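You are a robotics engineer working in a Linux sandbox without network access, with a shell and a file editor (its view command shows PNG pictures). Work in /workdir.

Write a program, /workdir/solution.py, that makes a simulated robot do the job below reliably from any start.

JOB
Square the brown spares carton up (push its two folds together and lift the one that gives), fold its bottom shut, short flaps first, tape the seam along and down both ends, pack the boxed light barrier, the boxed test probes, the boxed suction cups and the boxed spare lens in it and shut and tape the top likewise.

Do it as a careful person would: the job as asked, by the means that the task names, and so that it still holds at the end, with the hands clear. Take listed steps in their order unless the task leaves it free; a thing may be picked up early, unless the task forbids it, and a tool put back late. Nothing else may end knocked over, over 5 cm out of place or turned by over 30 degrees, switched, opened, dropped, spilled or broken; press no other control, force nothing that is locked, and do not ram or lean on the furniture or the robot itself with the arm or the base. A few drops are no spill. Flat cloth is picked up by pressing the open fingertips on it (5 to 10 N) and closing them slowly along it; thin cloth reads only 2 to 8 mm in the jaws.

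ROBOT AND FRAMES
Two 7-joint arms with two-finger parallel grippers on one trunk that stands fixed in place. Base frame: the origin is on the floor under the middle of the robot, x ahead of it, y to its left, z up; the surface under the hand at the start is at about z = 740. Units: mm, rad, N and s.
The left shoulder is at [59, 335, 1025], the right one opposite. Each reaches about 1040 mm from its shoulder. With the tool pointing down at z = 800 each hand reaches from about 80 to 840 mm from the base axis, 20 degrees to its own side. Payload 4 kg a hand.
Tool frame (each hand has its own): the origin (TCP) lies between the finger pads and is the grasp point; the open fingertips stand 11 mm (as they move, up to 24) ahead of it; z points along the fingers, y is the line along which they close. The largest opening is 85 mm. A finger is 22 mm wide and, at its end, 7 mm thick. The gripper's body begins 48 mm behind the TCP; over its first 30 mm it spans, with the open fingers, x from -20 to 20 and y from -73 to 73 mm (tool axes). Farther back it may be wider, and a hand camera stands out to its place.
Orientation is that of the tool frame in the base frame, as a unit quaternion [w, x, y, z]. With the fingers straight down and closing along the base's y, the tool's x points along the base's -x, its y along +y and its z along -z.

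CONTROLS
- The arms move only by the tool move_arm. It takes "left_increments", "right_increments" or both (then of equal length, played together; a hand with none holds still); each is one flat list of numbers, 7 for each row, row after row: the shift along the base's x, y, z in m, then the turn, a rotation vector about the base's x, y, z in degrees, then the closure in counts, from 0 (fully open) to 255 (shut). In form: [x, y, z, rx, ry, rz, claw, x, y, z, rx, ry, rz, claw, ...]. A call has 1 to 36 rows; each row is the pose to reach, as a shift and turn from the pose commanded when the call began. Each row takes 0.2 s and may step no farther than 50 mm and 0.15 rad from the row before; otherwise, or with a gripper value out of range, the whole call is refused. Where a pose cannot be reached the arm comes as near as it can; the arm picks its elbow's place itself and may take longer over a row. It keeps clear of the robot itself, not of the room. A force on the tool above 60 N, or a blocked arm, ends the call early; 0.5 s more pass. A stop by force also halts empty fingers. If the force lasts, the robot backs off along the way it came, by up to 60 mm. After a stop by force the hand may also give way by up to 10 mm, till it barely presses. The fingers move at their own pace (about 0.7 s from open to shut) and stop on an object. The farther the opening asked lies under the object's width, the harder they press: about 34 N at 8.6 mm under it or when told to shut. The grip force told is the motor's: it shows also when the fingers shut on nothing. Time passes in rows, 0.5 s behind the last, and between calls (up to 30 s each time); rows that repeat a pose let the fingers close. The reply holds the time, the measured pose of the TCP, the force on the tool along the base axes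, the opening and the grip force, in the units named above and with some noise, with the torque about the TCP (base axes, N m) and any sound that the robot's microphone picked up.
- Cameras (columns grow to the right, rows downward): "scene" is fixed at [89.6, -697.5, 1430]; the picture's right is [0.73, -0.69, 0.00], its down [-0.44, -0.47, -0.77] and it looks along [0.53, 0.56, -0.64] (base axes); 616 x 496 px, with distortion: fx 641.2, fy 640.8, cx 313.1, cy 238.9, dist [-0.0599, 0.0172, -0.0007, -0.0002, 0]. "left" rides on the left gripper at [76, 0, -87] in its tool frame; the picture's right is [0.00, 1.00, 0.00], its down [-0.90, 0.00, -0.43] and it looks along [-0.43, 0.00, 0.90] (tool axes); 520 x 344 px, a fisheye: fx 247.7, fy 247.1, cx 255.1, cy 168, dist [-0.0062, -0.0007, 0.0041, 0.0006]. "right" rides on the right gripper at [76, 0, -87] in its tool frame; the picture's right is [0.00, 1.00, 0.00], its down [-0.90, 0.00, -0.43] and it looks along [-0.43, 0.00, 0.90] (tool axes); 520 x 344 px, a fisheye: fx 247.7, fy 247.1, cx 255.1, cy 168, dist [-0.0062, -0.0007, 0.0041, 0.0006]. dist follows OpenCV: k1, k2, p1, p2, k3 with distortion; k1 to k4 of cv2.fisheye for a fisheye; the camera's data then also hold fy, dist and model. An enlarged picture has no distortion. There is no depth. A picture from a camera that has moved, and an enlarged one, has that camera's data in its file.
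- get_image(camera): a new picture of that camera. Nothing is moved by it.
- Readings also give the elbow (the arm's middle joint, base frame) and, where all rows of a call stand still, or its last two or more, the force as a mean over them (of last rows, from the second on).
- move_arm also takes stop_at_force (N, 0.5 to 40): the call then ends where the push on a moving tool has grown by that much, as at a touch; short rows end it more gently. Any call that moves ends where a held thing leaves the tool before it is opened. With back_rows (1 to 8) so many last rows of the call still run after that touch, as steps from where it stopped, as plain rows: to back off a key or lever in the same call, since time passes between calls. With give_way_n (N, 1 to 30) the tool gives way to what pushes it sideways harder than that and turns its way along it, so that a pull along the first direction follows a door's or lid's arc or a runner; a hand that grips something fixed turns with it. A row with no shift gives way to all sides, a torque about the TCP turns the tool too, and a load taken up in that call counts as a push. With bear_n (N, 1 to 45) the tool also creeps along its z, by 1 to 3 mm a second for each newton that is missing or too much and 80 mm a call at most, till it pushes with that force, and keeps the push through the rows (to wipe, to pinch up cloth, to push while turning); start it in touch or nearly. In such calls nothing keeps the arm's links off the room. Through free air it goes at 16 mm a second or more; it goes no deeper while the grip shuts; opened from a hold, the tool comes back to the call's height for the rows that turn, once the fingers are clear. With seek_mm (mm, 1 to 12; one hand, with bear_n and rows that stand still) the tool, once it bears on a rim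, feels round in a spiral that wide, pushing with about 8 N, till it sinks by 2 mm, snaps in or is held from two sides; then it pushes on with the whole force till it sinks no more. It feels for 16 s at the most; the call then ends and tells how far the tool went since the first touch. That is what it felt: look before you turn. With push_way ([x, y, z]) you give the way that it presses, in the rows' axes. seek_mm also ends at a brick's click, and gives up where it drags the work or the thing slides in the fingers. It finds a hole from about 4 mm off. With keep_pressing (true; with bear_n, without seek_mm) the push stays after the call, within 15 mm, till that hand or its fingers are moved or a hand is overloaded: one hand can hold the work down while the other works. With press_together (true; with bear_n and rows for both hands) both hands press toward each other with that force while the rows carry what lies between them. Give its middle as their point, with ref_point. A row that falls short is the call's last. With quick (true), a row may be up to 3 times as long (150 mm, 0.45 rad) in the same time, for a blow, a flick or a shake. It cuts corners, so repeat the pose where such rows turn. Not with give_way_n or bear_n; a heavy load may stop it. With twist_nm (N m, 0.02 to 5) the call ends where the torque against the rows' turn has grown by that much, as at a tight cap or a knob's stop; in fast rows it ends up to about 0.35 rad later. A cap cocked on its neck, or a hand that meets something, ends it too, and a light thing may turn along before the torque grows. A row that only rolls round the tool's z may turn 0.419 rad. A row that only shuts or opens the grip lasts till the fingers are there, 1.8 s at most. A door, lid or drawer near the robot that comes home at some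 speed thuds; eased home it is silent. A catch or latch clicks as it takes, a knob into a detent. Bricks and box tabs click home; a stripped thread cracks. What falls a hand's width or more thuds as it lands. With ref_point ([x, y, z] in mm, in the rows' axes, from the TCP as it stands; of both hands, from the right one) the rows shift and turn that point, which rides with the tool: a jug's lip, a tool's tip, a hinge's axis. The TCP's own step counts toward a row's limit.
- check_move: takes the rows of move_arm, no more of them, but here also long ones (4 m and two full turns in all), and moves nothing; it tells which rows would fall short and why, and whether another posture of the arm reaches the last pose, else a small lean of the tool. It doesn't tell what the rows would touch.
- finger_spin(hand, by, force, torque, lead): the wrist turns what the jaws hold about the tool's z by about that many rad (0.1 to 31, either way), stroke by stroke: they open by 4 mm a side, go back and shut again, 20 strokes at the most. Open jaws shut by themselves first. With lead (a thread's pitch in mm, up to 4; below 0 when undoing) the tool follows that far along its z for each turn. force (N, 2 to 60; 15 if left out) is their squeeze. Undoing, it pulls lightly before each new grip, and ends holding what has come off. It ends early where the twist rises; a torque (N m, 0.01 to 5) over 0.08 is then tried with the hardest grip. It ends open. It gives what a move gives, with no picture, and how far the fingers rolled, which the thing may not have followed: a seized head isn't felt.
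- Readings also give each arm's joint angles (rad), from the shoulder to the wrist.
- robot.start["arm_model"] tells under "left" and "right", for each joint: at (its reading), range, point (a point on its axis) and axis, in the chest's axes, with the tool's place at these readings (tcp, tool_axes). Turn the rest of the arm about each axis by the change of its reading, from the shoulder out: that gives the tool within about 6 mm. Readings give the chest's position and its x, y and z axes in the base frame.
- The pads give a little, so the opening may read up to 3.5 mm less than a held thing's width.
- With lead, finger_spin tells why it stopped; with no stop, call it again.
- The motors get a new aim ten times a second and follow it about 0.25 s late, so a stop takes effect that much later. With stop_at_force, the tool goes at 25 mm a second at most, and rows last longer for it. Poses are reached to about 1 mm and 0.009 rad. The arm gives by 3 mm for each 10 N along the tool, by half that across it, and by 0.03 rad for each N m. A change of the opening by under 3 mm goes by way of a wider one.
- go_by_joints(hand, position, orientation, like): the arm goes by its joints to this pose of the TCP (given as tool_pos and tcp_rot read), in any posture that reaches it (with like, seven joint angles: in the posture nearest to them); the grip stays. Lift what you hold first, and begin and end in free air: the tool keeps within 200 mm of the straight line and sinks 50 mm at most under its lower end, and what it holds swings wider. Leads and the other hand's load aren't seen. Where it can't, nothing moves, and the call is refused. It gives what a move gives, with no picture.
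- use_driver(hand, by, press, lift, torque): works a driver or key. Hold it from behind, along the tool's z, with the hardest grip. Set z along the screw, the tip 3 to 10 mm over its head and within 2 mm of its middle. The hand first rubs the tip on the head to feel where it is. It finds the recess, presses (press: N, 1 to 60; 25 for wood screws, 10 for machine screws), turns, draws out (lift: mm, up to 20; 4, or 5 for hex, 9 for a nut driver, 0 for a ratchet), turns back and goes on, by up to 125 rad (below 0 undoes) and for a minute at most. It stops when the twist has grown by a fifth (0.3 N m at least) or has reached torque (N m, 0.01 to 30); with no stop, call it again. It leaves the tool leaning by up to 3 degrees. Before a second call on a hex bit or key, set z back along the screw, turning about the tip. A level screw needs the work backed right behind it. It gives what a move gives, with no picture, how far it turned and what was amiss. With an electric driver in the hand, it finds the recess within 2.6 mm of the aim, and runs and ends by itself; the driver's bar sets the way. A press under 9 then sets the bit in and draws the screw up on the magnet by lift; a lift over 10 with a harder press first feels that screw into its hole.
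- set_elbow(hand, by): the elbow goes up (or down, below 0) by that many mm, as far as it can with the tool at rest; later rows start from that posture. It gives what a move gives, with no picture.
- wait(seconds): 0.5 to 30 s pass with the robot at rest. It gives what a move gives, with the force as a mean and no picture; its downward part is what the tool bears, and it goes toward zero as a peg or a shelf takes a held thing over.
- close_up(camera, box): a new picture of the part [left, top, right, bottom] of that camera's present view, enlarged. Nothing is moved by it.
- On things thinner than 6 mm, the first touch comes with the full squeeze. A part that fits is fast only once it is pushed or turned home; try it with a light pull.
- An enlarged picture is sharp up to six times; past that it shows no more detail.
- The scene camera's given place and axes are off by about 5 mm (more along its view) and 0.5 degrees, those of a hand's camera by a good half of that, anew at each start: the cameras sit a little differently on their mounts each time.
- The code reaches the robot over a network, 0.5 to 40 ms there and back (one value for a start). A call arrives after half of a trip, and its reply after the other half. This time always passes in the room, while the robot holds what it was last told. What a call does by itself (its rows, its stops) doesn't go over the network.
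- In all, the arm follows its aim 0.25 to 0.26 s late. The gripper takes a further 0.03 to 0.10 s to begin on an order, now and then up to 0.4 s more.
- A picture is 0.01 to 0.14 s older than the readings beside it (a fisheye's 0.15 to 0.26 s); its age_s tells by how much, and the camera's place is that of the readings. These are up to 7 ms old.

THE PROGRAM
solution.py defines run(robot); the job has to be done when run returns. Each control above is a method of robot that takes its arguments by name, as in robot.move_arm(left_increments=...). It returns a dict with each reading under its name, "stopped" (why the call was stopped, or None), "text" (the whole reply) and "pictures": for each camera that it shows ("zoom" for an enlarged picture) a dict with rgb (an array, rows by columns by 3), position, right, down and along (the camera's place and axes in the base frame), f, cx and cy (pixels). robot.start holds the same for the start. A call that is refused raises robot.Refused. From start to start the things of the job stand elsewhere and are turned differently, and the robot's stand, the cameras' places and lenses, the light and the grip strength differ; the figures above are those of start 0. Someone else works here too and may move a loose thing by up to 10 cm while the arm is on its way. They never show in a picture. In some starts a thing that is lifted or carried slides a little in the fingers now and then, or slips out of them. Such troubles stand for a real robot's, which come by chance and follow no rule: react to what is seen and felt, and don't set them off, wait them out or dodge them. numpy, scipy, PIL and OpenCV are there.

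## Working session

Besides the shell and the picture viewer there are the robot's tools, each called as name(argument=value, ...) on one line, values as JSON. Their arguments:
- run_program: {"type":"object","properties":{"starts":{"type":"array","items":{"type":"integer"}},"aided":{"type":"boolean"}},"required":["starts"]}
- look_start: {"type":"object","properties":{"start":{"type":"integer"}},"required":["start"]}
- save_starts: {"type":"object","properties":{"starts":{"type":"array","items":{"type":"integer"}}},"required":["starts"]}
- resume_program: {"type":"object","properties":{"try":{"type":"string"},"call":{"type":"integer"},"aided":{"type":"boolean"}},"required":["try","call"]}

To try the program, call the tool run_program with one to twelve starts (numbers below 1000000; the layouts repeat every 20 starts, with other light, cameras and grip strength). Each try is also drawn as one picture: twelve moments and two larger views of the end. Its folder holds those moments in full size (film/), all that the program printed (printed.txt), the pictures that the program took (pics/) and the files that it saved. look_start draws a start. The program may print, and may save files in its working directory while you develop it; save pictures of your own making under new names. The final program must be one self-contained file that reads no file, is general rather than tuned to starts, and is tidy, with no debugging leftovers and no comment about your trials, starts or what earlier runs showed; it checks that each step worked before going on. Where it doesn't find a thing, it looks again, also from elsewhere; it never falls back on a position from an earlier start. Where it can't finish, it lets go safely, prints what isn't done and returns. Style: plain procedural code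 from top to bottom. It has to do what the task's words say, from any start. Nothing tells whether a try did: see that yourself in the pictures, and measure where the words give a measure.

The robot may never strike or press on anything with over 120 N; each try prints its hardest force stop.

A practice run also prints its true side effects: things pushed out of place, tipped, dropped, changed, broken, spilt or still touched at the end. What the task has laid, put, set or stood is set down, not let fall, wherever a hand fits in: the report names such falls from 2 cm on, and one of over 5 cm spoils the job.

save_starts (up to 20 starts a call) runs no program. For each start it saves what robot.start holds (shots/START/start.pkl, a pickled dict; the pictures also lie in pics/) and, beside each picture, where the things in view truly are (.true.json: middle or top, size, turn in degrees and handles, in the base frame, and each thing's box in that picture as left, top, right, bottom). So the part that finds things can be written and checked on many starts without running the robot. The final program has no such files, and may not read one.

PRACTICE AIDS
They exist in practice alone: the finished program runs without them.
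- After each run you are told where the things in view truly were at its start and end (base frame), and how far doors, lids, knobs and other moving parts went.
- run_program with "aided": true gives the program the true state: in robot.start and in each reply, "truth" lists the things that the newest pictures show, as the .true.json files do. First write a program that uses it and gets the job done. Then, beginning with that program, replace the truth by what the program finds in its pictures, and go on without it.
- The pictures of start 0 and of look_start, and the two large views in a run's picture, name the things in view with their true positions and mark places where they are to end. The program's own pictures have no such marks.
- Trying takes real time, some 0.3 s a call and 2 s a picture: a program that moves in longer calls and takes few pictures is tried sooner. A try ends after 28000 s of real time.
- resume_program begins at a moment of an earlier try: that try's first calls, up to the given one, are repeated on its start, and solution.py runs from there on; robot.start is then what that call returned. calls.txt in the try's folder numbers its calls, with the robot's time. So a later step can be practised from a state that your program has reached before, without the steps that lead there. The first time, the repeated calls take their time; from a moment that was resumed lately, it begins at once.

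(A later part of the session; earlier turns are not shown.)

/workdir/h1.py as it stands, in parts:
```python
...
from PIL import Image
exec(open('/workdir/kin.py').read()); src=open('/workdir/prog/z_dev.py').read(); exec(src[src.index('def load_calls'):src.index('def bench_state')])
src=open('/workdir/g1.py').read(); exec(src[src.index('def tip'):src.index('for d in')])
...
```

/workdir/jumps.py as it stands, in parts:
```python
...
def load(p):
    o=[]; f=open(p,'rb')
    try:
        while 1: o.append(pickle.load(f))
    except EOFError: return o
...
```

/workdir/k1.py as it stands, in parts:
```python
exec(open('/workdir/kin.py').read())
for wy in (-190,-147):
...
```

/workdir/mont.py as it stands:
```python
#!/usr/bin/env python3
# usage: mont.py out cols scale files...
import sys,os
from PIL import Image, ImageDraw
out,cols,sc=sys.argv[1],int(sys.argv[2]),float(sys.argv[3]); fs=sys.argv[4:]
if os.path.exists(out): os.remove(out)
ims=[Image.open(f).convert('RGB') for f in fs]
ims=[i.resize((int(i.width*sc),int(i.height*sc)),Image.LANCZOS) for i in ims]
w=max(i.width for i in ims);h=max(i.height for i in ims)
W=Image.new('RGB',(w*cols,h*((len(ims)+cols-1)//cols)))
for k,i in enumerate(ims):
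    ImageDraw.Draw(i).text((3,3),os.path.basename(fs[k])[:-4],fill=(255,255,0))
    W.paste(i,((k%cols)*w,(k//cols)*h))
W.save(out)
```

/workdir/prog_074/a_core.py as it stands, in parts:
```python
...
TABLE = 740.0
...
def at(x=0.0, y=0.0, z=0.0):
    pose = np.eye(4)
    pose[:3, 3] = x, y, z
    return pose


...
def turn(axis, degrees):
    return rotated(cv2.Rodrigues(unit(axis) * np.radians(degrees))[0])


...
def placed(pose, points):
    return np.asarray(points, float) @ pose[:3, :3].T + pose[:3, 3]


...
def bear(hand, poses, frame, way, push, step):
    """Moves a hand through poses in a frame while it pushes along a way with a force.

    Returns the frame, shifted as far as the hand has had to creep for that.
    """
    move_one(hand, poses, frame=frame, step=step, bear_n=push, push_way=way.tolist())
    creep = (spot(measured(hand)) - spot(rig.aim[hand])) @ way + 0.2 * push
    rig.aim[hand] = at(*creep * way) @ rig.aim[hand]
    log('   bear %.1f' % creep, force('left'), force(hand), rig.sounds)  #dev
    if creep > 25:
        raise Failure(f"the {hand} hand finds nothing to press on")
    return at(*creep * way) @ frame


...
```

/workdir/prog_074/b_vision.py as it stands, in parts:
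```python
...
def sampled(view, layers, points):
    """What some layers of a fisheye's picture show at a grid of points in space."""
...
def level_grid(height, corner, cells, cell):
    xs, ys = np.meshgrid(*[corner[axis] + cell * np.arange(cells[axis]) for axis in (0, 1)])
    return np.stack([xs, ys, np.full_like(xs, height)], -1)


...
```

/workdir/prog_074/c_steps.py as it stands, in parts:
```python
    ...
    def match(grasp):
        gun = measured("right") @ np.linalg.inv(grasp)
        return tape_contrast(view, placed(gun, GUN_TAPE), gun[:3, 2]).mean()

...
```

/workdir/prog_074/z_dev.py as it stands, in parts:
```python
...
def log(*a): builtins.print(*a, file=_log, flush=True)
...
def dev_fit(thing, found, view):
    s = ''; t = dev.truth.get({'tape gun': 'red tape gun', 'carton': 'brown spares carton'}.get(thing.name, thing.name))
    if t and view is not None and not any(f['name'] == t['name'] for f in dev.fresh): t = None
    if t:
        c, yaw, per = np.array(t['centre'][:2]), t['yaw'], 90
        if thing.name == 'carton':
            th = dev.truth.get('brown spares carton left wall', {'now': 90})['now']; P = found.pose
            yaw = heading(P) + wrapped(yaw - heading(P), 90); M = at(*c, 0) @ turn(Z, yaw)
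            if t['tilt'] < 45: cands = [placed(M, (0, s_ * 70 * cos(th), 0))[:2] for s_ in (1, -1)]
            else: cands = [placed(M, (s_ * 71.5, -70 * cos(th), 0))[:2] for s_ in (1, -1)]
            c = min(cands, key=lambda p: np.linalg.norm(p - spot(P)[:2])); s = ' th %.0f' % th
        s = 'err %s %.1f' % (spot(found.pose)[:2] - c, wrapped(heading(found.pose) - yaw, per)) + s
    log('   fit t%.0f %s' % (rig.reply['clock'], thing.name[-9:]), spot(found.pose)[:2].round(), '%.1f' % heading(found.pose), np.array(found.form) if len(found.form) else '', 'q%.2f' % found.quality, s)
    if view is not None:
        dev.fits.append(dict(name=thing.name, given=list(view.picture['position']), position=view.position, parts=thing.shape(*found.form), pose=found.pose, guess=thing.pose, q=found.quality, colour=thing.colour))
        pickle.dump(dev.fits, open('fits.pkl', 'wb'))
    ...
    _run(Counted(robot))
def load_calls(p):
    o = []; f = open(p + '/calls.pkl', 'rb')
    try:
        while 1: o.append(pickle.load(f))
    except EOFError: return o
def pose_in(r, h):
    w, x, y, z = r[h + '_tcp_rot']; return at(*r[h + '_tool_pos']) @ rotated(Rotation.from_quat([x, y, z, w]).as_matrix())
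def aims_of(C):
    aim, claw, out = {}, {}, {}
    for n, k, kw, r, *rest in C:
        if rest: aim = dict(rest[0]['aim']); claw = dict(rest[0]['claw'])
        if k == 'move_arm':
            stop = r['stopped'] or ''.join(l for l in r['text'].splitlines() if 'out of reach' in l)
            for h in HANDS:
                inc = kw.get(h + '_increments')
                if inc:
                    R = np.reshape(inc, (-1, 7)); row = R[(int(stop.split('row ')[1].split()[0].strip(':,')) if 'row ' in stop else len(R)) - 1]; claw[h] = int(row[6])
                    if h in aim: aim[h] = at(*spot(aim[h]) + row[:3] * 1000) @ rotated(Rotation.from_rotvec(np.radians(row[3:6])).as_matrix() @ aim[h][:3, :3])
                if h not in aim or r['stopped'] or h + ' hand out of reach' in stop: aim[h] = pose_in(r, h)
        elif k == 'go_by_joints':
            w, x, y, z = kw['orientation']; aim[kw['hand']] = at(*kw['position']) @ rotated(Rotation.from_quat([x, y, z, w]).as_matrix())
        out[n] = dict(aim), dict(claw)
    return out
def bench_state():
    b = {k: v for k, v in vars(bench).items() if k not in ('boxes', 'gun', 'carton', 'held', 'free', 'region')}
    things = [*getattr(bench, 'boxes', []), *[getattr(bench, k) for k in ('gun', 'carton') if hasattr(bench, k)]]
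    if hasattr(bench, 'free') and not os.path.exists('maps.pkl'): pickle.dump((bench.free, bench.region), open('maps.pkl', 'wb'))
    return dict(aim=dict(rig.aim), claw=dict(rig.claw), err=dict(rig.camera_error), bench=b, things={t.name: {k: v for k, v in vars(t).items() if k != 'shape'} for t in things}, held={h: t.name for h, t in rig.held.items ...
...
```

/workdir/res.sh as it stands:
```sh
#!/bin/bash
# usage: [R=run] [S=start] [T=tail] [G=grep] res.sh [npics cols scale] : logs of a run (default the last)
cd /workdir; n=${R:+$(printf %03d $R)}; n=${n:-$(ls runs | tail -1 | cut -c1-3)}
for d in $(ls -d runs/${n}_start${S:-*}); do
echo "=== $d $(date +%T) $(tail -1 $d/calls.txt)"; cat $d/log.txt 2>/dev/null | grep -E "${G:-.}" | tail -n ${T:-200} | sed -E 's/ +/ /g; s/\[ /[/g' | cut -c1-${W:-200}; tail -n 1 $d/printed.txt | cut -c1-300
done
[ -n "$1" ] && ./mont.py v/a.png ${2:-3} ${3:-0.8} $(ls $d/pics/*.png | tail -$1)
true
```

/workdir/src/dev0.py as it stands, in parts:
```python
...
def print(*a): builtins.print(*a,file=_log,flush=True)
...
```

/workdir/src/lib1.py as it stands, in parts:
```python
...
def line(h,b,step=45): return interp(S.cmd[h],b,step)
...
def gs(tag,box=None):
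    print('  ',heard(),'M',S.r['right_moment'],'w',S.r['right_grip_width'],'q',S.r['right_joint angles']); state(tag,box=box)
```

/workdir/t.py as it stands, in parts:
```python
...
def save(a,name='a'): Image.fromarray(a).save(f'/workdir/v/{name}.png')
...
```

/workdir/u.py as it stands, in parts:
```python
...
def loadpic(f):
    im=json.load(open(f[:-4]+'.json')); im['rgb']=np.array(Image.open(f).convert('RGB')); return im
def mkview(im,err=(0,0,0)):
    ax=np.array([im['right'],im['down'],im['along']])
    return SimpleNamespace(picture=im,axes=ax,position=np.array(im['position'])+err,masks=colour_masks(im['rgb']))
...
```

```bash
cd /workdir; for s in 123 126 130; do echo == $s; grep -A16 SLIPPED runs/074_start$s/log.txt | sed -E 's/ +/ /g' | cut -c1-130; done | grep -v "as much as"; echo; grep -B9 -A28 "row 11" runs/074_start134/log.txt | sed -E 's/ +/ /g' | cut -c1-150
```

```text
== 123
SLIPPED t689 #310 F [-0.3 -0.2 -0.3] [ 0.4 0. -0.4] w 38 49 
 boxed spare lens [374.4 128.9 834. ]
 fit t697 carton [ 455. -189.] 8.0 [85.6] q0.87 err [1.3 1.1] 0.0 th 88
 share 0.0 0.0050910106
packed t697 #314 F [ 0. -0.6 0.5] [ 0. 0. -0.2] w 85 49 
 fallen {(66, 48, 40): (2899, np.float64(0.97)), (66, 40, 48): (2335, np.float64(0.88)), (48, 40, 66): (1865, np.float64(0.79))}
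 fit t725 pare lens [366. 124.] -154.8 q0.95 err [-0.1 1.6] 0.2
gripped t729 #332 F [-0.7 -1.1 1. ] [ 1. -0.7 0.1] w 48 49 
lifted t730 #333 F [ 0. -0.5 -1.2] [-0.7 0.1 -0.4] w 48 49 
entry t738 #336 F [-0.1 0. -0.9] [-0.1 0.6 0.3] w 48 49 
 short -0.3
set t746 #337 F [ 0. -0.5 0.3] [-0.4 0. -0.3] w 48 49 
 fit t755 carton [ 454. -189.] 7.5 [85.3] q0.86 err [0.9 1.1] -0.5 th 88
 share 0.90585756 0.15231536
packed t755 #343 F [-0.1 -0.3 -0.5] [-0.4 0.3 0.5] w 85 49 
STEP fold the top shut
== 126
SLIPPED t801 #352 F [ 0.9 0.3 -0.8] [-0.1 0.7 0.4] w 38 50 {'thud': 1}
 boxed spare lens [ 453.7 -160.2 1039.2]
 fit t805 carton [ 458. -191.] 7.9 [86.4] q0.90 err [1.2 0.4] -0.1 th 88
 share 0.0 0.005320236
packed t805 #356 F [-0.5 0. -0.5] [-0.1 -0.5 -0.1] w 85 50 
 fallen {(66, 48, 40): (3161, np.float64(1.0)), (66, 40, 48): (2575, np.float64(0.89)), (48, 40, 66): (1950, np.float64(0.76))}
 fit t835 pare lens [511. -30.] 99.2 q1.00 err [2.1 0.3] 0.2
gripped t840 #374 F [-0.2 0.1 1.3] [ 0.3 0.3 -0.6] w 48 50 
lifted t841 #375 F [ 0.1 0.2 -1.2] [-0.2 -0.2 0.2] w 48 50 
entry t852 #378 F [ 0.4 0.9 -0.7] [-0.1 -0.3 0.2] w 48 50 
 short -0.5
set t860 #379 F [-0.3 -0.3 0.1] [-0.4 -1.4 -0.3] w 48 50 
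 fit t868 carton [ 458. -192.] 8.1 [88.2] q0.91 err [ 1.4 -0.1] 0.1 th 88
 share 0.96515816 0.16727132
packed t868 #385 F [ 0. -0.4 0.9] [-0.4 0.2 0.4] w 85 50 
STEP fold the top shut
== 130
SLIPPED t612 #271 F [ 0.3 0.9 -0.3] [ 0. -0.3 -0.4] w 32 49 
 boxed test probes [492.1 188.1 819. ]
 fit t616 carton [ 452. -190.] 8.0 [80.9] q0.78 err [-1.2 0.2] -1.0 th 88
 share 0.0 0.0
packed t616 #275 F [ 0.5 -0.5 -0.1] [-0.1 -1.1 0.3] w 85 49 
 fallen {(70, 42, 26): (2439, np.float64(0.83)), (70, 26, 42): (1546, np.float64(0.7)), (42, 26, 70): (1073, np.float64(0.58))}
 fit t641 st probes [494. 184.] -44.9 q0.88 err [-0.4 -1.6] 0.1
gripped t646 #293 F [ 0.7 0. -0.1] [-0.6 0.3 -0.9] w 42 49 
lifted t647 #294 F [-0.1 -1.1 -0.3] [-0.2 0.3 0.1] w 42 49 
entry t652 #297 F [-0.9 -0.4 -0.1] [-0.2 -0.2 -0.1] w 42 49 
 short 0.1
set t662 #299 F [ 0. -0.9 -0.1] [ 0.3 0.8 -0.2] w 42 49 
 fit t670 carton [ 453. -191.] 9.2 [94.4] q0.77 err [-1. -0.3] 0.2 th 88
 share 0.792097 0.097245075
packed t670 #305 F [-0.1 -0.9 0.6] [ 0.2 -1.4 -0.3] w 85 49 
 fit t676 tion cups [577. 143.] -11.3 q0.85 err [ 1.2 -0.9] -0.3

 felt [ 0.3 -2.3 -0.9]
 q middle [ 15 44 -9 119 -107 43 -18] [ -17 37 -100 117 81 85 -93]
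 q elbow 42 by 22 moved 0.3 [ -6 73 -55 42 -2 88 -81] [-19 32 -97 117 78 79 -91]
alone t965 #439 F [ 0.5 -0.1 -0.2] [-0.3 -1.2 4. ] w 76 22 {'rip': 2}
 q elbow 15 by 48 moved 0.1 [ 8 76 -54 53 -5 64 -84] [ 47 30 -34 94 66 84 -81]
steady t970 #441 F [-1.1 -7.6 19.3] [-0.3 -0.4 4.6] w 36 22 
 q [ 8 76 -54 53 -5 64 -84] [ 47 30 -34 94 66 84 -81]
 tip [-4.6 1. 0.7] believed -6.0 true -6.6 roller [-2.5 76.2] carton [2.3 4.1]
edge t979 #445 F [-0.8 -3.6 21.9] [-0.9 0.5 -2.4] w 41 22 {'rip': 1}
 stop: right hand out of reach, approached as far as the arm can: row 11 (row 11: the arm would meet the robot's body; short by 2.0 mm and 0.0 rad) F 
 stop: right hand out of reach, approached as far as the arm can: row 1 (row 1: the arm would meet the robot's body; short by 1.0 mm and 0.017 rad) F 
 stop: right hand out of reach, approached as far as the arm can: row 1 (row 1: the arm would meet the robot's body; short by 2.0 mm and 0.017 rad) F 
 TROUBLE right hand out of reach, approached as far as the arm can: row 1 (row 1: the arm would meet the robot's body; short by 2.0 mm and 0.017 rad)
trouble t985 #449 F [-1.4 -3.8 20.5] [-1. 5.9 -4.1] w 41 22 {'rip': 1}
 REFUSED right [-67. 9. 0. 124. -50. 70. -49.] it found no way there; nothing moved
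 q [ 7 8 -1 84 0 88 -97] [ 72 48 -21 53 73 114 -50]
 REFUSED right [-114. 15. -57. 124. -42. 60. -60.] it found no way there; nothing moved
 q [ 7 8 -1 84 0 88 -97] [ 72 48 -21 53 73 114 -50]
 stop: stopped in row 9 (right hand): the force on the tool changed by as much as was asked; the commanded pose now lies on the row's line, as far alo
gun down t1015 #461 F [0.1 0.5 0. ] [ 0.9 0.6 -0.8] w 45 52 {'snap': 1}
 q [ 7 8 -1 84 0 88 -97] [-35 40 45 135 -73 78 -6]
 fit t1023 tape gun [ 402. -427.] 35.4 q1.00 err [0.7 0.1] 0.4
shifted t1045 #474 F [ 0.2 0.9 -0.9] [-0.6 -0.6 0.2] w 45 53 
 fit t1055 tape gun [ 388. -418.] 10.3 q0.98 err [ 0.2 -0.5] 0.3
 fit t1069 carton [ 471. -127.] 8.5 [84.4] q0.81 err [-1.6 0.1] 0.5 th 88
 tape right [29 35 34 33 31 29 28 27 28 28 29 29 30 32 34 37]
 tape left [40 43 43 43 43 45 49 21 19 46 44 42 41 39 38 36]
 tape top [68 61 62 63 63 64 65 65 65 66 67]
```

```bash
cd /workdir; cat > k2.py <<'E'
import glob,sys
exec(open('/workdir/kin.py').read()); src=open('/workdir/prog/z_dev.py').read(); exec(src[src.index('def load_calls'):src.index('def bench_state')])
for d in sorted(glob.glob('runs/074_*')):
    out=[]
    for n,k,kw,r,*s in load_calls(d):
        if k=='move_arm' and kw.get('push_way',[0,0,0])[1]<-.5:
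            T=pose_in(r,'right'); w=placed(T,(0,0,-309))
            out.append('%s e%s q%s'%(w.round(),np.round(r['right_elbow']),np.degrees(r['right_joint angles']).round().astype(int)[3:6]))
    print(d[-3:],re.sub(r'[ .]+',' ',' | '.join(out[-2:] if d[-3:]!='134' else out[:2])) if (re:=__import__('re')) else '')
E
python3 k2.py; grep -E "fit .* carton|plan|STEP" runs/074_start134/log.txt | sed -E 's/ +/ /g' | cut -c1-100 | tail -22; ./mont.py v/a.png 3 1 $(ls runs/074_start134/pics/*_{left,right}.png | sort | tail -3)
```

```text
113 [ 136 186 1137 ] e[ 198 -61 1321 ] q[87 75 98] | [ 179 236 1067 ] e[ 94 10 1270 ] q[77 51 80]
120 [ 131 128 1129 ] e[ 26 -65 1349 ] q[100 58 66] | [ 166 178 1061 ] e[ 221 -35 1283 ] q[90 77 96]
121 [ 138 142 1137 ] e[ 26 -63 1352 ] q[97 54 67] | [ 175 193 1063 ] e[ 222 -33 1275 ] q[86 74 96]
122 [ 154 157 1142 ] e[ 209 -85 1332 ] q[93 73 98] | [ 194 200 1069 ] e[ 225 -35 1276 ] q[84 73 96]
123 [ 140 137 1138 ] e[ 26 -63 1347 ] q[98 53 67] | [ 165 168 1060 ] e[ 224 -45 1283 ] q[93 77 96]
125 [ 140 150 1130 ] e[ 203 -83 1334 ] q[95 76 97] | [ 162 173 1061 ] e[ 229 -42 1280 ] q[92 79 97]
126 [ 135 142 1130 ] e[ 212 -86 1330 ] q[97 78 99] | [ 173 182 1066 ] e[ 230 -43 1281 ] q[89 77 97]
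129 [ 123 119 1129 ] e[ 25 -75 1357 ] q[102 60 65] | [ 168 180 1060 ] e[ 228 -39 1279 ] q[90 77 97]
130 [ 134 144 1130 ] e[ 31 -57 1345 ] q[97 57 67] | [ 167 186 1064 ] e[ 227 -36 1278 ] q[88 77 98]
131 [ 126 131 1131 ] e[ 29 -68 1354 ] q[100 58 67] | [ 169 179 1057 ] e[ 225 -35 1277 ] q[90 77 96]
134 [ 134 173 1128 ] e[ 199 -67 1320 ] q[91 78 98] | [ 194 248 1112 ] e[ 158 -13 1284 ] q[71 60 91]
137 [ 135 137 1129 ] e[ 28 -60 1351 ] q[98 57 67] | [ 172 180 1063 ] e[ 227 -42 1282 ] q[90 77 96]
 fit t166 carton [ 464. -123.] 0.2 q0.94 err [-0.1 0.6] 0.2 th 2
 fit t199 carton [464. -55.] -2.5 [76.9] q0.94 err [1.9 2.6] -0.5 th 75
STEP fold the bottom shut
 fit t238 carton [ 453. -149.] 13.0 [91.4] q0.90 err [-0.1 -0.3] -0.0 th 87
 fit t253 carton [ 460. -164.] 14.0 q0.87 err [ 2.2 -0.6] 0.0 th 89
 fit t282 carton [ 465. -160.] 14.7 [92.1] q0.92 err [-1.3 2.7] 0.7 th 88
STEP tape the bottom
 fit t503 carton [ 468. -164.] 17.1 [89.9] q0.88 err [-0.3 0.4] 0.1 th 88
STEP turn the carton over
 fit t525 carton [ 468. -165.] 17.3 [88.5] q0.83 err [ 0.2 -0.7] 0.3 th 88
STEP pack the boxes
 fit t599 carton [ 459. -148.] 8.4 [88.6] q0.91 err [3. 1.] -0.6 th 88
 fit t645 carton [ 460. -148.] 8.1 [88.3] q0.91 err [2.8 1.1] 0.1 th 88
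 fit t681 carton [ 461. -148.] 8.0 [88.3] q0.91 err [3.3 0.8] 0.0 th 88
 fit t756 carton [ 461. -148.] 7.8 [88.3] q0.91 err [3.5 1.1] -0.2 th 88
 fit t793 carton [ 462. -148.] 7.7 [88.2] q0.91 err [3.1 0.9] -0.3 th 88
STEP fold the top shut
 fit t806 carton [ 459. -147.] 8.0 [85.7] q0.86 err [0.3 1.6] -0.0 th 88
 fit t825 carton [ 463. -147.] 8.0 q0.82 err [ 2.9 -0.2] 1.0 th 88
 fit t854 carton [ 464. -144.] 8.5 [88.2] q0.85 err [-1.1 2.6] 0.5 th 89
STEP tape the top
 fit t1069 carton [ 471. -127.] 8.5 [84.4] q0.81 err [-1.6 0.1] 0.5 th 88
```

View /workdir/v/a.png

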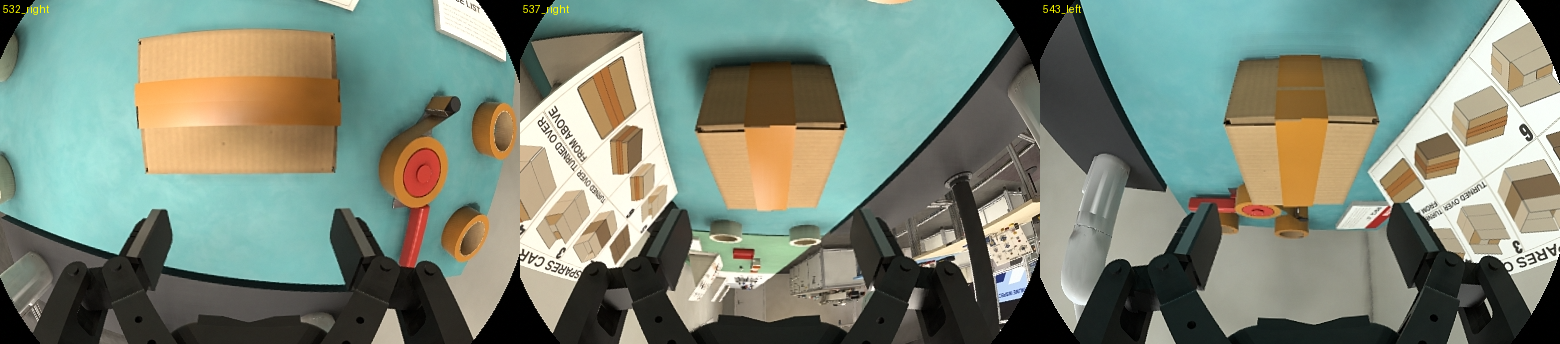

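```bash
cd /workdir; grep -E "^   tape (left|right)" runs/074_*/log.txt | sed -E 's/runs.074_start//; s/.log.txt: +tape//; s/[][]//g; s/ +/ /g' | awk '{printf "%s %s", $1, substr($2,1,1); for(i=3;i<=15;i++) printf " %s",$i; printf (NR%2? " | ":"\n")}'; grep -E "^   tape top" runs/074_*/log.txt | sed -E 's/.*\[//; s/\]//' | awk '{m=999; for(i=1;i<=NF;i++) if($i<m)m=$i; printf "%s ",m}'; echo; sed -n 449,461p runs/074_start134/calls.txt | cut -c1-100; python3 - <<'E'
import pickle
f=open('/workdir/runs/074_start134/calls.pkl','rb')
try:
  while 1:
    n,k,kw,r,*_=pickle.load(f)
    if 447<n<462: print(n,k,[l for l in r['text'].splitlines() if 'heard' in l],r.get('right_wrist_force'),r.get('left_elbow'))
except EOFError: pass
E
```

```text
113 r 51 54 53 52 51 50 50 49 50 56 41 2 -1 | 113 l 54 49 47 47 46 47 46 46 46 49 54 35 1
113 r 37 40 39 36 35 32 29 27 26 27 27 28 29 | 113 l 54 43 43 43 43 43 45 45 44 44 43 42 42
120 r 44 46 44 42 42 40 39 38 38 42 43 7 0 | 120 l 43 45 44 43 44 44 43 41 41 43 47 34 0
120 r 31 34 33 31 30 29 27 26 26 26 27 27 27 | 120 l 46 42 43 42 42 41 43 42 42 43 42 41 39
121 r 41 42 40 41 38 37 35 35 36 39 43 8 -1 | 121 l 49 48 48 48 48 50 51 52 53 57 29 0 0
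121 r 30 37 35 32 30 30 29 28 28 29 29 29 30 | 121 l 41 43 43 42 43 42 43 42 42 43 42 40 39
122 r 45 46 45 43 42 41 40 39 38 43 45 5 0 | 122 l 44 42 40 39 39 39 38 38 39 42 46 12 0
122 r 34 36 36 33 31 30 29 28 28 29 29 30 30 | 122 l 37 41 41 41 41 41 41 41 41 41 41 41 38
123 r 37 36 35 34 35 35 34 34 36 41 35 4 1 | 123 l 40 39 39 40 43 43 43 43 44 47 53 19 0
123 r 31 35 34 32 31 30 30 29 30 30 29 31 31 | 123 l 45 45 43 43 44 45 45 45 45 45 45 45 44
125 r 40 38 37 36 35 35 35 35 38 46 31 2 0 | 125 l 43 45 45 45 45 46 46 45 47 51 40 4 0
125 r 34 36 34 33 33 32 30 29 31 33 32 34 33 | 125 l 43 45 44 44 45 46 46 45 45 46 45 45 44
126 r 35 35 33 32 32 33 32 32 34 39 44 8 0 | 126 l 39 40 40 41 41 41 41 41 43 46 49 13 0
126 r 32 35 33 30 29 29 29 28 28 29 29 30 30 | 126 l 42 41 42 42 42 42 42 42 41 42 41 41 39
129 r 37 38 37 35 35 34 34 34 37 43 38 2 0 | 129 l 40 42 41 41 42 43 43 42 42 45 49 18 0
129 r 33 37 37 35 34 33 31 29 30 29 29 30 29 | 129 l 29 33 32 32 31 32 32 33 32 33 33 32 31
130 r 40 40 39 37 35 34 33 34 36 42 31 2 0 | 130 l 43 43 43 42 44 44 45 45 45 50 45 8 0
130 r 33 36 36 33 32 32 30 30 30 30 31 31 33 | 130 l 43 41 40 41 41 42 42 41 42 41 41 41 40
131 r 40 40 39 39 39 36 35 34 36 42 43 8 -1 | 131 l 43 44 44 43 44 43 44 43 44 47 47 9 -1
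131 r 31 35 34 33 30 29 27 27 27 28 29 29 30 | 131 l 38 39 40 40 40 40 40 41 40 41 40 39 38
134 r 37 37 37 39 38 40 40 38 40 45 41 3 0 | 134 l 40 41 41 40 41 41 41 40 42 44 49 14 0
134 r 29 35 34 33 31 29 28 27 28 28 29 29 30 | 134 l 40 43 43 43 43 45 49 21 19 46 44 42 41
137 r 36 37 36 35 34 33 33 34 35 42 39 4 -1 | 137 l 40 39 40 40 40 41 41 41 42 46 44 7 0
137 r 33 36 35 33 32 31 28 28 29 31 31 31 32 | 137 l 41 41 40 41 42 42 42 42 42 42 42 41 41
62 58 64 59 64 60 64 62 64 63 64 61 64 62 63 62 59 59 63 61 63 61 64 61 
449 985.3 s get_image
450 987.0 s move_arm
451 990.0 s move_arm
452 991.8 s move_arm
453 996.5 s go_by_joints
454 1000.1 s move_arm
455 1007.2 s go_by_joints
456 1010.1 s move_arm
457 1012.4 s move_arm
458 1013.5 s move_arm
459 1015.1 s move_arm
460 1017.1 s move_arm
461 1021.1 s go_by_joints
448 move_arm [] [-1.0, 5.9, -4.1] [464.4, 281.4, 1129.9]
449 get_image [] None None
450 move_arm [] [0.1, 1.5, -4.5] [464.4, 281.4, 1129.9]
451 move_arm [] [1.5, 0.5, -3.3] [460.4, 299.4, 1146.8]
452 move_arm [] [-0.2, -0.4, -4.6] [443.1, 297.8, 1194.0]
453 go_by_joints [] [-0.1, -0.1, -3.6] [118.1, 331.1, 1441.4]
454 move_arm ['heard: snap'] [-0.7, -0.9, -4.6] [118.1, 331.1, 1441.4]
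457 go_by_joints [] [0.5, -0.2, -4.0] [118.1, 331.1, 1441.4]
458 move_arm [] [-0.1, -0.2, -4.5] [118.1, 331.1, 1441.4]
459 move_arm [] [0.7, 0.4, -1.9] [118.1, 331.1, 1441.4]
460 move_arm [] [0.1, 0.0, -0.5] [118.1, 331.1, 1441.4]
461 move_arm [] [0.9, 0.6, -0.8] [118.1, 331.1, 1441.4]
```

```bash
cd /workdir; for s in 123 126; do grep -E "^   tip|gun tipped|STRAIGHT" runs/074_start$s/log.txt | tail -7 | sed -E 's/ +/ /g' | cut -c1-100; done; python3 - <<'E'
import re,glob,numpy as np
for d in sorted(glob.glob('/workdir/runs/074*')):
    o=[]
    for l in open(d+'/log.txt'):
        if 'gun tipped' in l: o.append('|| L %s'%l.split()[2])
        m=re.match(r'   tip \[ *(\S+) +(\S+) .*true (\S+)',l)
        if m: o.append('%.1f/%s'%(float(m[1]),m[3]))
    print(d[-3:],*o)
E
```

```text
 gun tipped -2.0 match 1.00
 tip [-4.4 2.6 0.3] believed -2.0 true -3.5 roller [ 12.1 -191. ] carton [0.6 1.3]
 tip [-2.7 2.3 0.5] believed -2.0 true -1.8 roller [-4.7 16.9] carton [3.1 5.2]
STRAIGHT t893 #408 F [-2.2 0.9 23.4] [-0.2 -1.1 2.6] w 73 22 
 tip [-2.7 2.1 0.6] believed -0.3 true -1.3 roller [ 0. 17.5] carton [3.1 5.2]
 tip [-1.6 2.5 -0.3] believed -0.3 true -0.2 roller [-7.1 80.7] carton [3.1 5.2]
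 tip [-1.2 0.8 4.6] believed -0.3 true 0.1 roller [ -6.9 104.3] carton [3.1 5.2]
 gun tipped -0.0 match 0.92
 tip [11.2 0.1 0.2] believed -0.0 true 0.3 roller [ -1.4 -191. ] carton [1.2 0.5]
 tip [9.1 1.5 0.2] believed -0.0 true 0.3 roller [-2.3 15.3] carton [0.7 3.7]
STRAIGHT t1000 #448 F [-2.1 4.7 22.3] [0.5 0.9 2.5] w 73 22 
 tip [9.1 1.3 0. ] believed -2.1 true -0.3 roller [-4.4 15.9] carton [0.7 3.7]
 tip [9.3 1.2 0.5] believed -2.1 true -0.2 roller [-7.4 81.6] carton [0.7 3.7]
 tip [-2. 0.6 1.7] believed -2.1 true -0.4 roller [ -7.2 114. ] carton [0.7 3.7]
113 || L -2.5 -2.8/-4.0 -2.5/-3.4 -2.0/-2.7 -1.0/-2.4 || L -2.5 -2.7/-4.5 -2.4/-3.6 -2.2/-2.7 -1.0/-3.0
120 || L -0.5 0.3/-0.1 -0.2/-0.3 -0.0/-0.1 -0.0/-0.3 || L 0.5 -1.1/0.4 -1.1/0.5 -1.0/0.8 -0.7/0.8
121 || L -3.0 -16.0/-3.9 -16.0/-3.2 -16.0/-2.8 -16.0/-2.4 || L -2.0 -16.0/-1.8 -16.0/-1.7 -16.0/-1.9 -16.0/-2.0
122 || L -4.5 -4.5/-5.4 -4.3/-4.5 -4.3/-4.3 -3.5/-3.9 || L -3.0 -4.3/-3.9 -3.8/-2.9 -3.6/-2.4 -2.7/-2.3
123 || L -3.5 -4.9/-4.9 -4.1/-3.9 -4.1/-3.5 -2.4/-2.5 || L -2.0 -4.4/-3.5 -2.7/-1.8 -2.7/-1.3 -1.6/-0.2 -1.2/0.1
125 || L -0.5 1.0/-0.0 0.5/-0.2 0.4/-0.3 0.4/-0.5 || L -0.0 0.9/0.1 0.2/0.3 0.1/0.2 0.5/0.2
126 || L -0.0 9.8/0.3 8.7/-0.0 8.5/0.2 8.9/0.3 || L -0.0 11.2/0.3 9.1/0.3 9.1/-0.3 9.3/-0.2 -2.0/-0.4
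129 || L -0.0 1.4/-1.2 1.4/-1.0 1.8/-0.2 1.9/-0.5 || L -0.0 1.4/-0.7 1.5/-0.1 1.5/-0.0 1.8/-0.2
130 || L 0.5 3.4/-0.2 2.4/-0.6 3.2/0.2 4.3/-0.0 || L -1.0 -0.4/-2.6 0.4/-2.0 0.6/-1.0 1.4/-1.0
131 || L -0.0 -0.2/-1.3 -0.7/-1.1 -0.1/-0.1 1.0/-0.4 || L 0.5 7.6/-1.1 6.9/-0.3 7.6/0.5 6.5/0.2
134 || L 0.5 0.6/0.3 -0.0/0.3 0.2/0.5 0.9/0.8 || L -6.0 -4.9/-7.0 -4.8/-6.6 -4.6/-6.6
137 || L -0.0 0.6/-0.1 0.5/-0.2 0.2/-0.0 0.3/0.1 || L -0.0 0.2/-0.1 0.4/0.1 -0.1/-0.0 0.0/-0.3
```

```bash
cd /workdir; R=62 S=115 T=14 ./res.sh | cut -c1-140; ls runs/062_start115/pics/*.png | tail -12 | xargs -n1 basename | tr '\n' ' '; ./mont.py v/a.png 3 1 $(ls runs/062_start115/pics/*_{right,scene}.png | sort | tail -12 | sed -n '1p;2p;3p;5p;8p;12p')
```

```text
=== runs/062_start115 17:04:52 427 913.5 s go_by_joints
SLIPPED t835 #381 F [-0.7 2.7 7.3] [0.3 0.2 0.3] w 56 0 {'thud': 1}
 tape gun [402.3 -572.5 991.7]
 TROUBLE the tape gun has slipped out of the fingers
trouble t835 #382 F [-0.7 2.7 7.3] [0.3 0.2 0.3] w 56 0 
 fit t843 tape gun [360. -617.] 25.2 q0.30 err [2.8 -2.6] -23.8
 fit t843 tape gun [316. -675.] -153.8 q0.31 err [-40.9 -60.9] -22.8
 fit t861 tape gun [789. -649.] 88.2 q0.41 err [431.7 -35.3] 39.2
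 fit t861 tape gun [789. -666.] -108.3 q0.18 err [431.7 -52.1] 22.7
 fit t877 tape gun [788. -649.] 89.8 q0.40 err [431.4 -34.9] 40.8
 fit t877 tape gun [789. -652.] -110.9 q0.14 err [431.9 -38.5] 20.1
 fit t896 tape gun [790. -650.] 90.0 q0.41 err [432.9 -35.7] 41.0
 fit t896 tape gun [789. -650.] 88.0 q0.40 err [432.1 -35.7] 39.0
FAILED t896 #422 [530, -179, 792] -81.0 90 bt=84 ft=85 lt=89 lw=88 rb=90 rt=89 F [-1. 2. 7.1] [-0.3 -0.2 0. ] w 56 85 
 q the tape gun is not found [27 42 -2 118 -112 45 -22] [-16 64 2 20 8 90 -63]
Stopped: the tape gun is not found. Not done: tape the top.
422_scene.png 428_right.png 432_right.png 435_right.png 439_right.png 443_right.png 446_right.png 450_right.png 455_right.png 458_right.png 462_right.png 463_scene.png 
```

View /workdir/v/a.png

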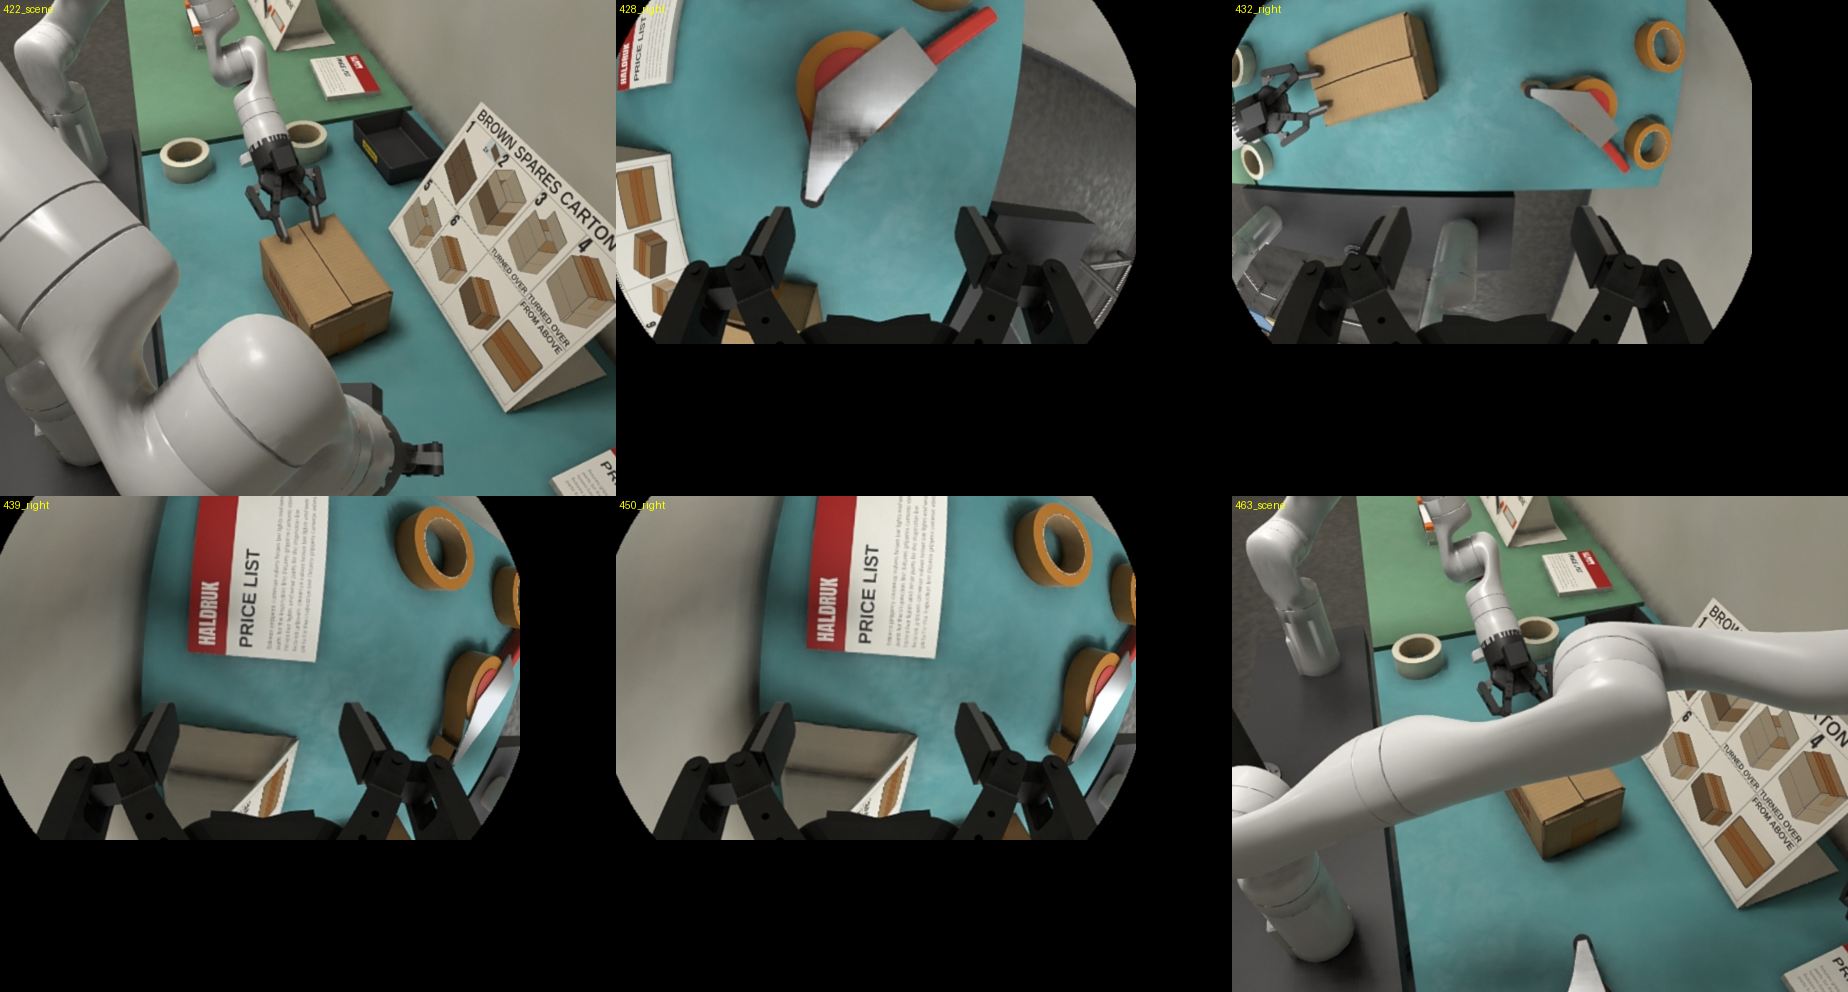

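```bash
cd /workdir; cat > f1.py <<'E'
exec(open('/workdir/kin.py').read()); src=open('/workdir/prog/z_dev.py').read(); exec(src[src.index('def load_calls'):src.index('def bench_state')])
C=load_calls('runs/062_start115'); g=[t for c in C[383:] for t in c[3].get('truth') or [] if t['name']=='red tape gun'][0]; print(g)
v=mkview(loadpic('runs/062_start115/pics/428_right.png'),C[390][4]['err']['right']*0)
P=at(*g['centre'][:2],TABLE)@turn(Z,g['yaw'])
ims=[]
for h in (57,43):
    G=placed(P,level_grid(h,(-180,-100),(720,400),.5)); im=np.uint8(np.dstack(sampled(v,v.picture['rgb'].transpose(2,0,1),G))).copy()
    for x in range(-160,180,20): cv2.line(im,((x+180)*2,0),((x+180)*2,400),(255,255,0) if x%100==0 else (90,90,90),1)
    for y in range(-80,100,20): cv2.line(im,(0,(y+100)*2),(720,(y+100)*2),(255,255,0) if y==0 else (90,90,90),1)
    ims.append(im[::-1])
Image.fromarray(np.hstack(ims)).save('v/a.png')
E
python3 f1.py
```

```text
{'name': 'red tape gun', 'centre': [357.0, -614.0, 767.0], 'size': [307.0, 125.0, 58.0], 'yaw': 49.0, 'tilt': 176, 'foot_top_z': [727.0, 808.0], 'handles': [[283.0, -673.0, 761.0]]}
```

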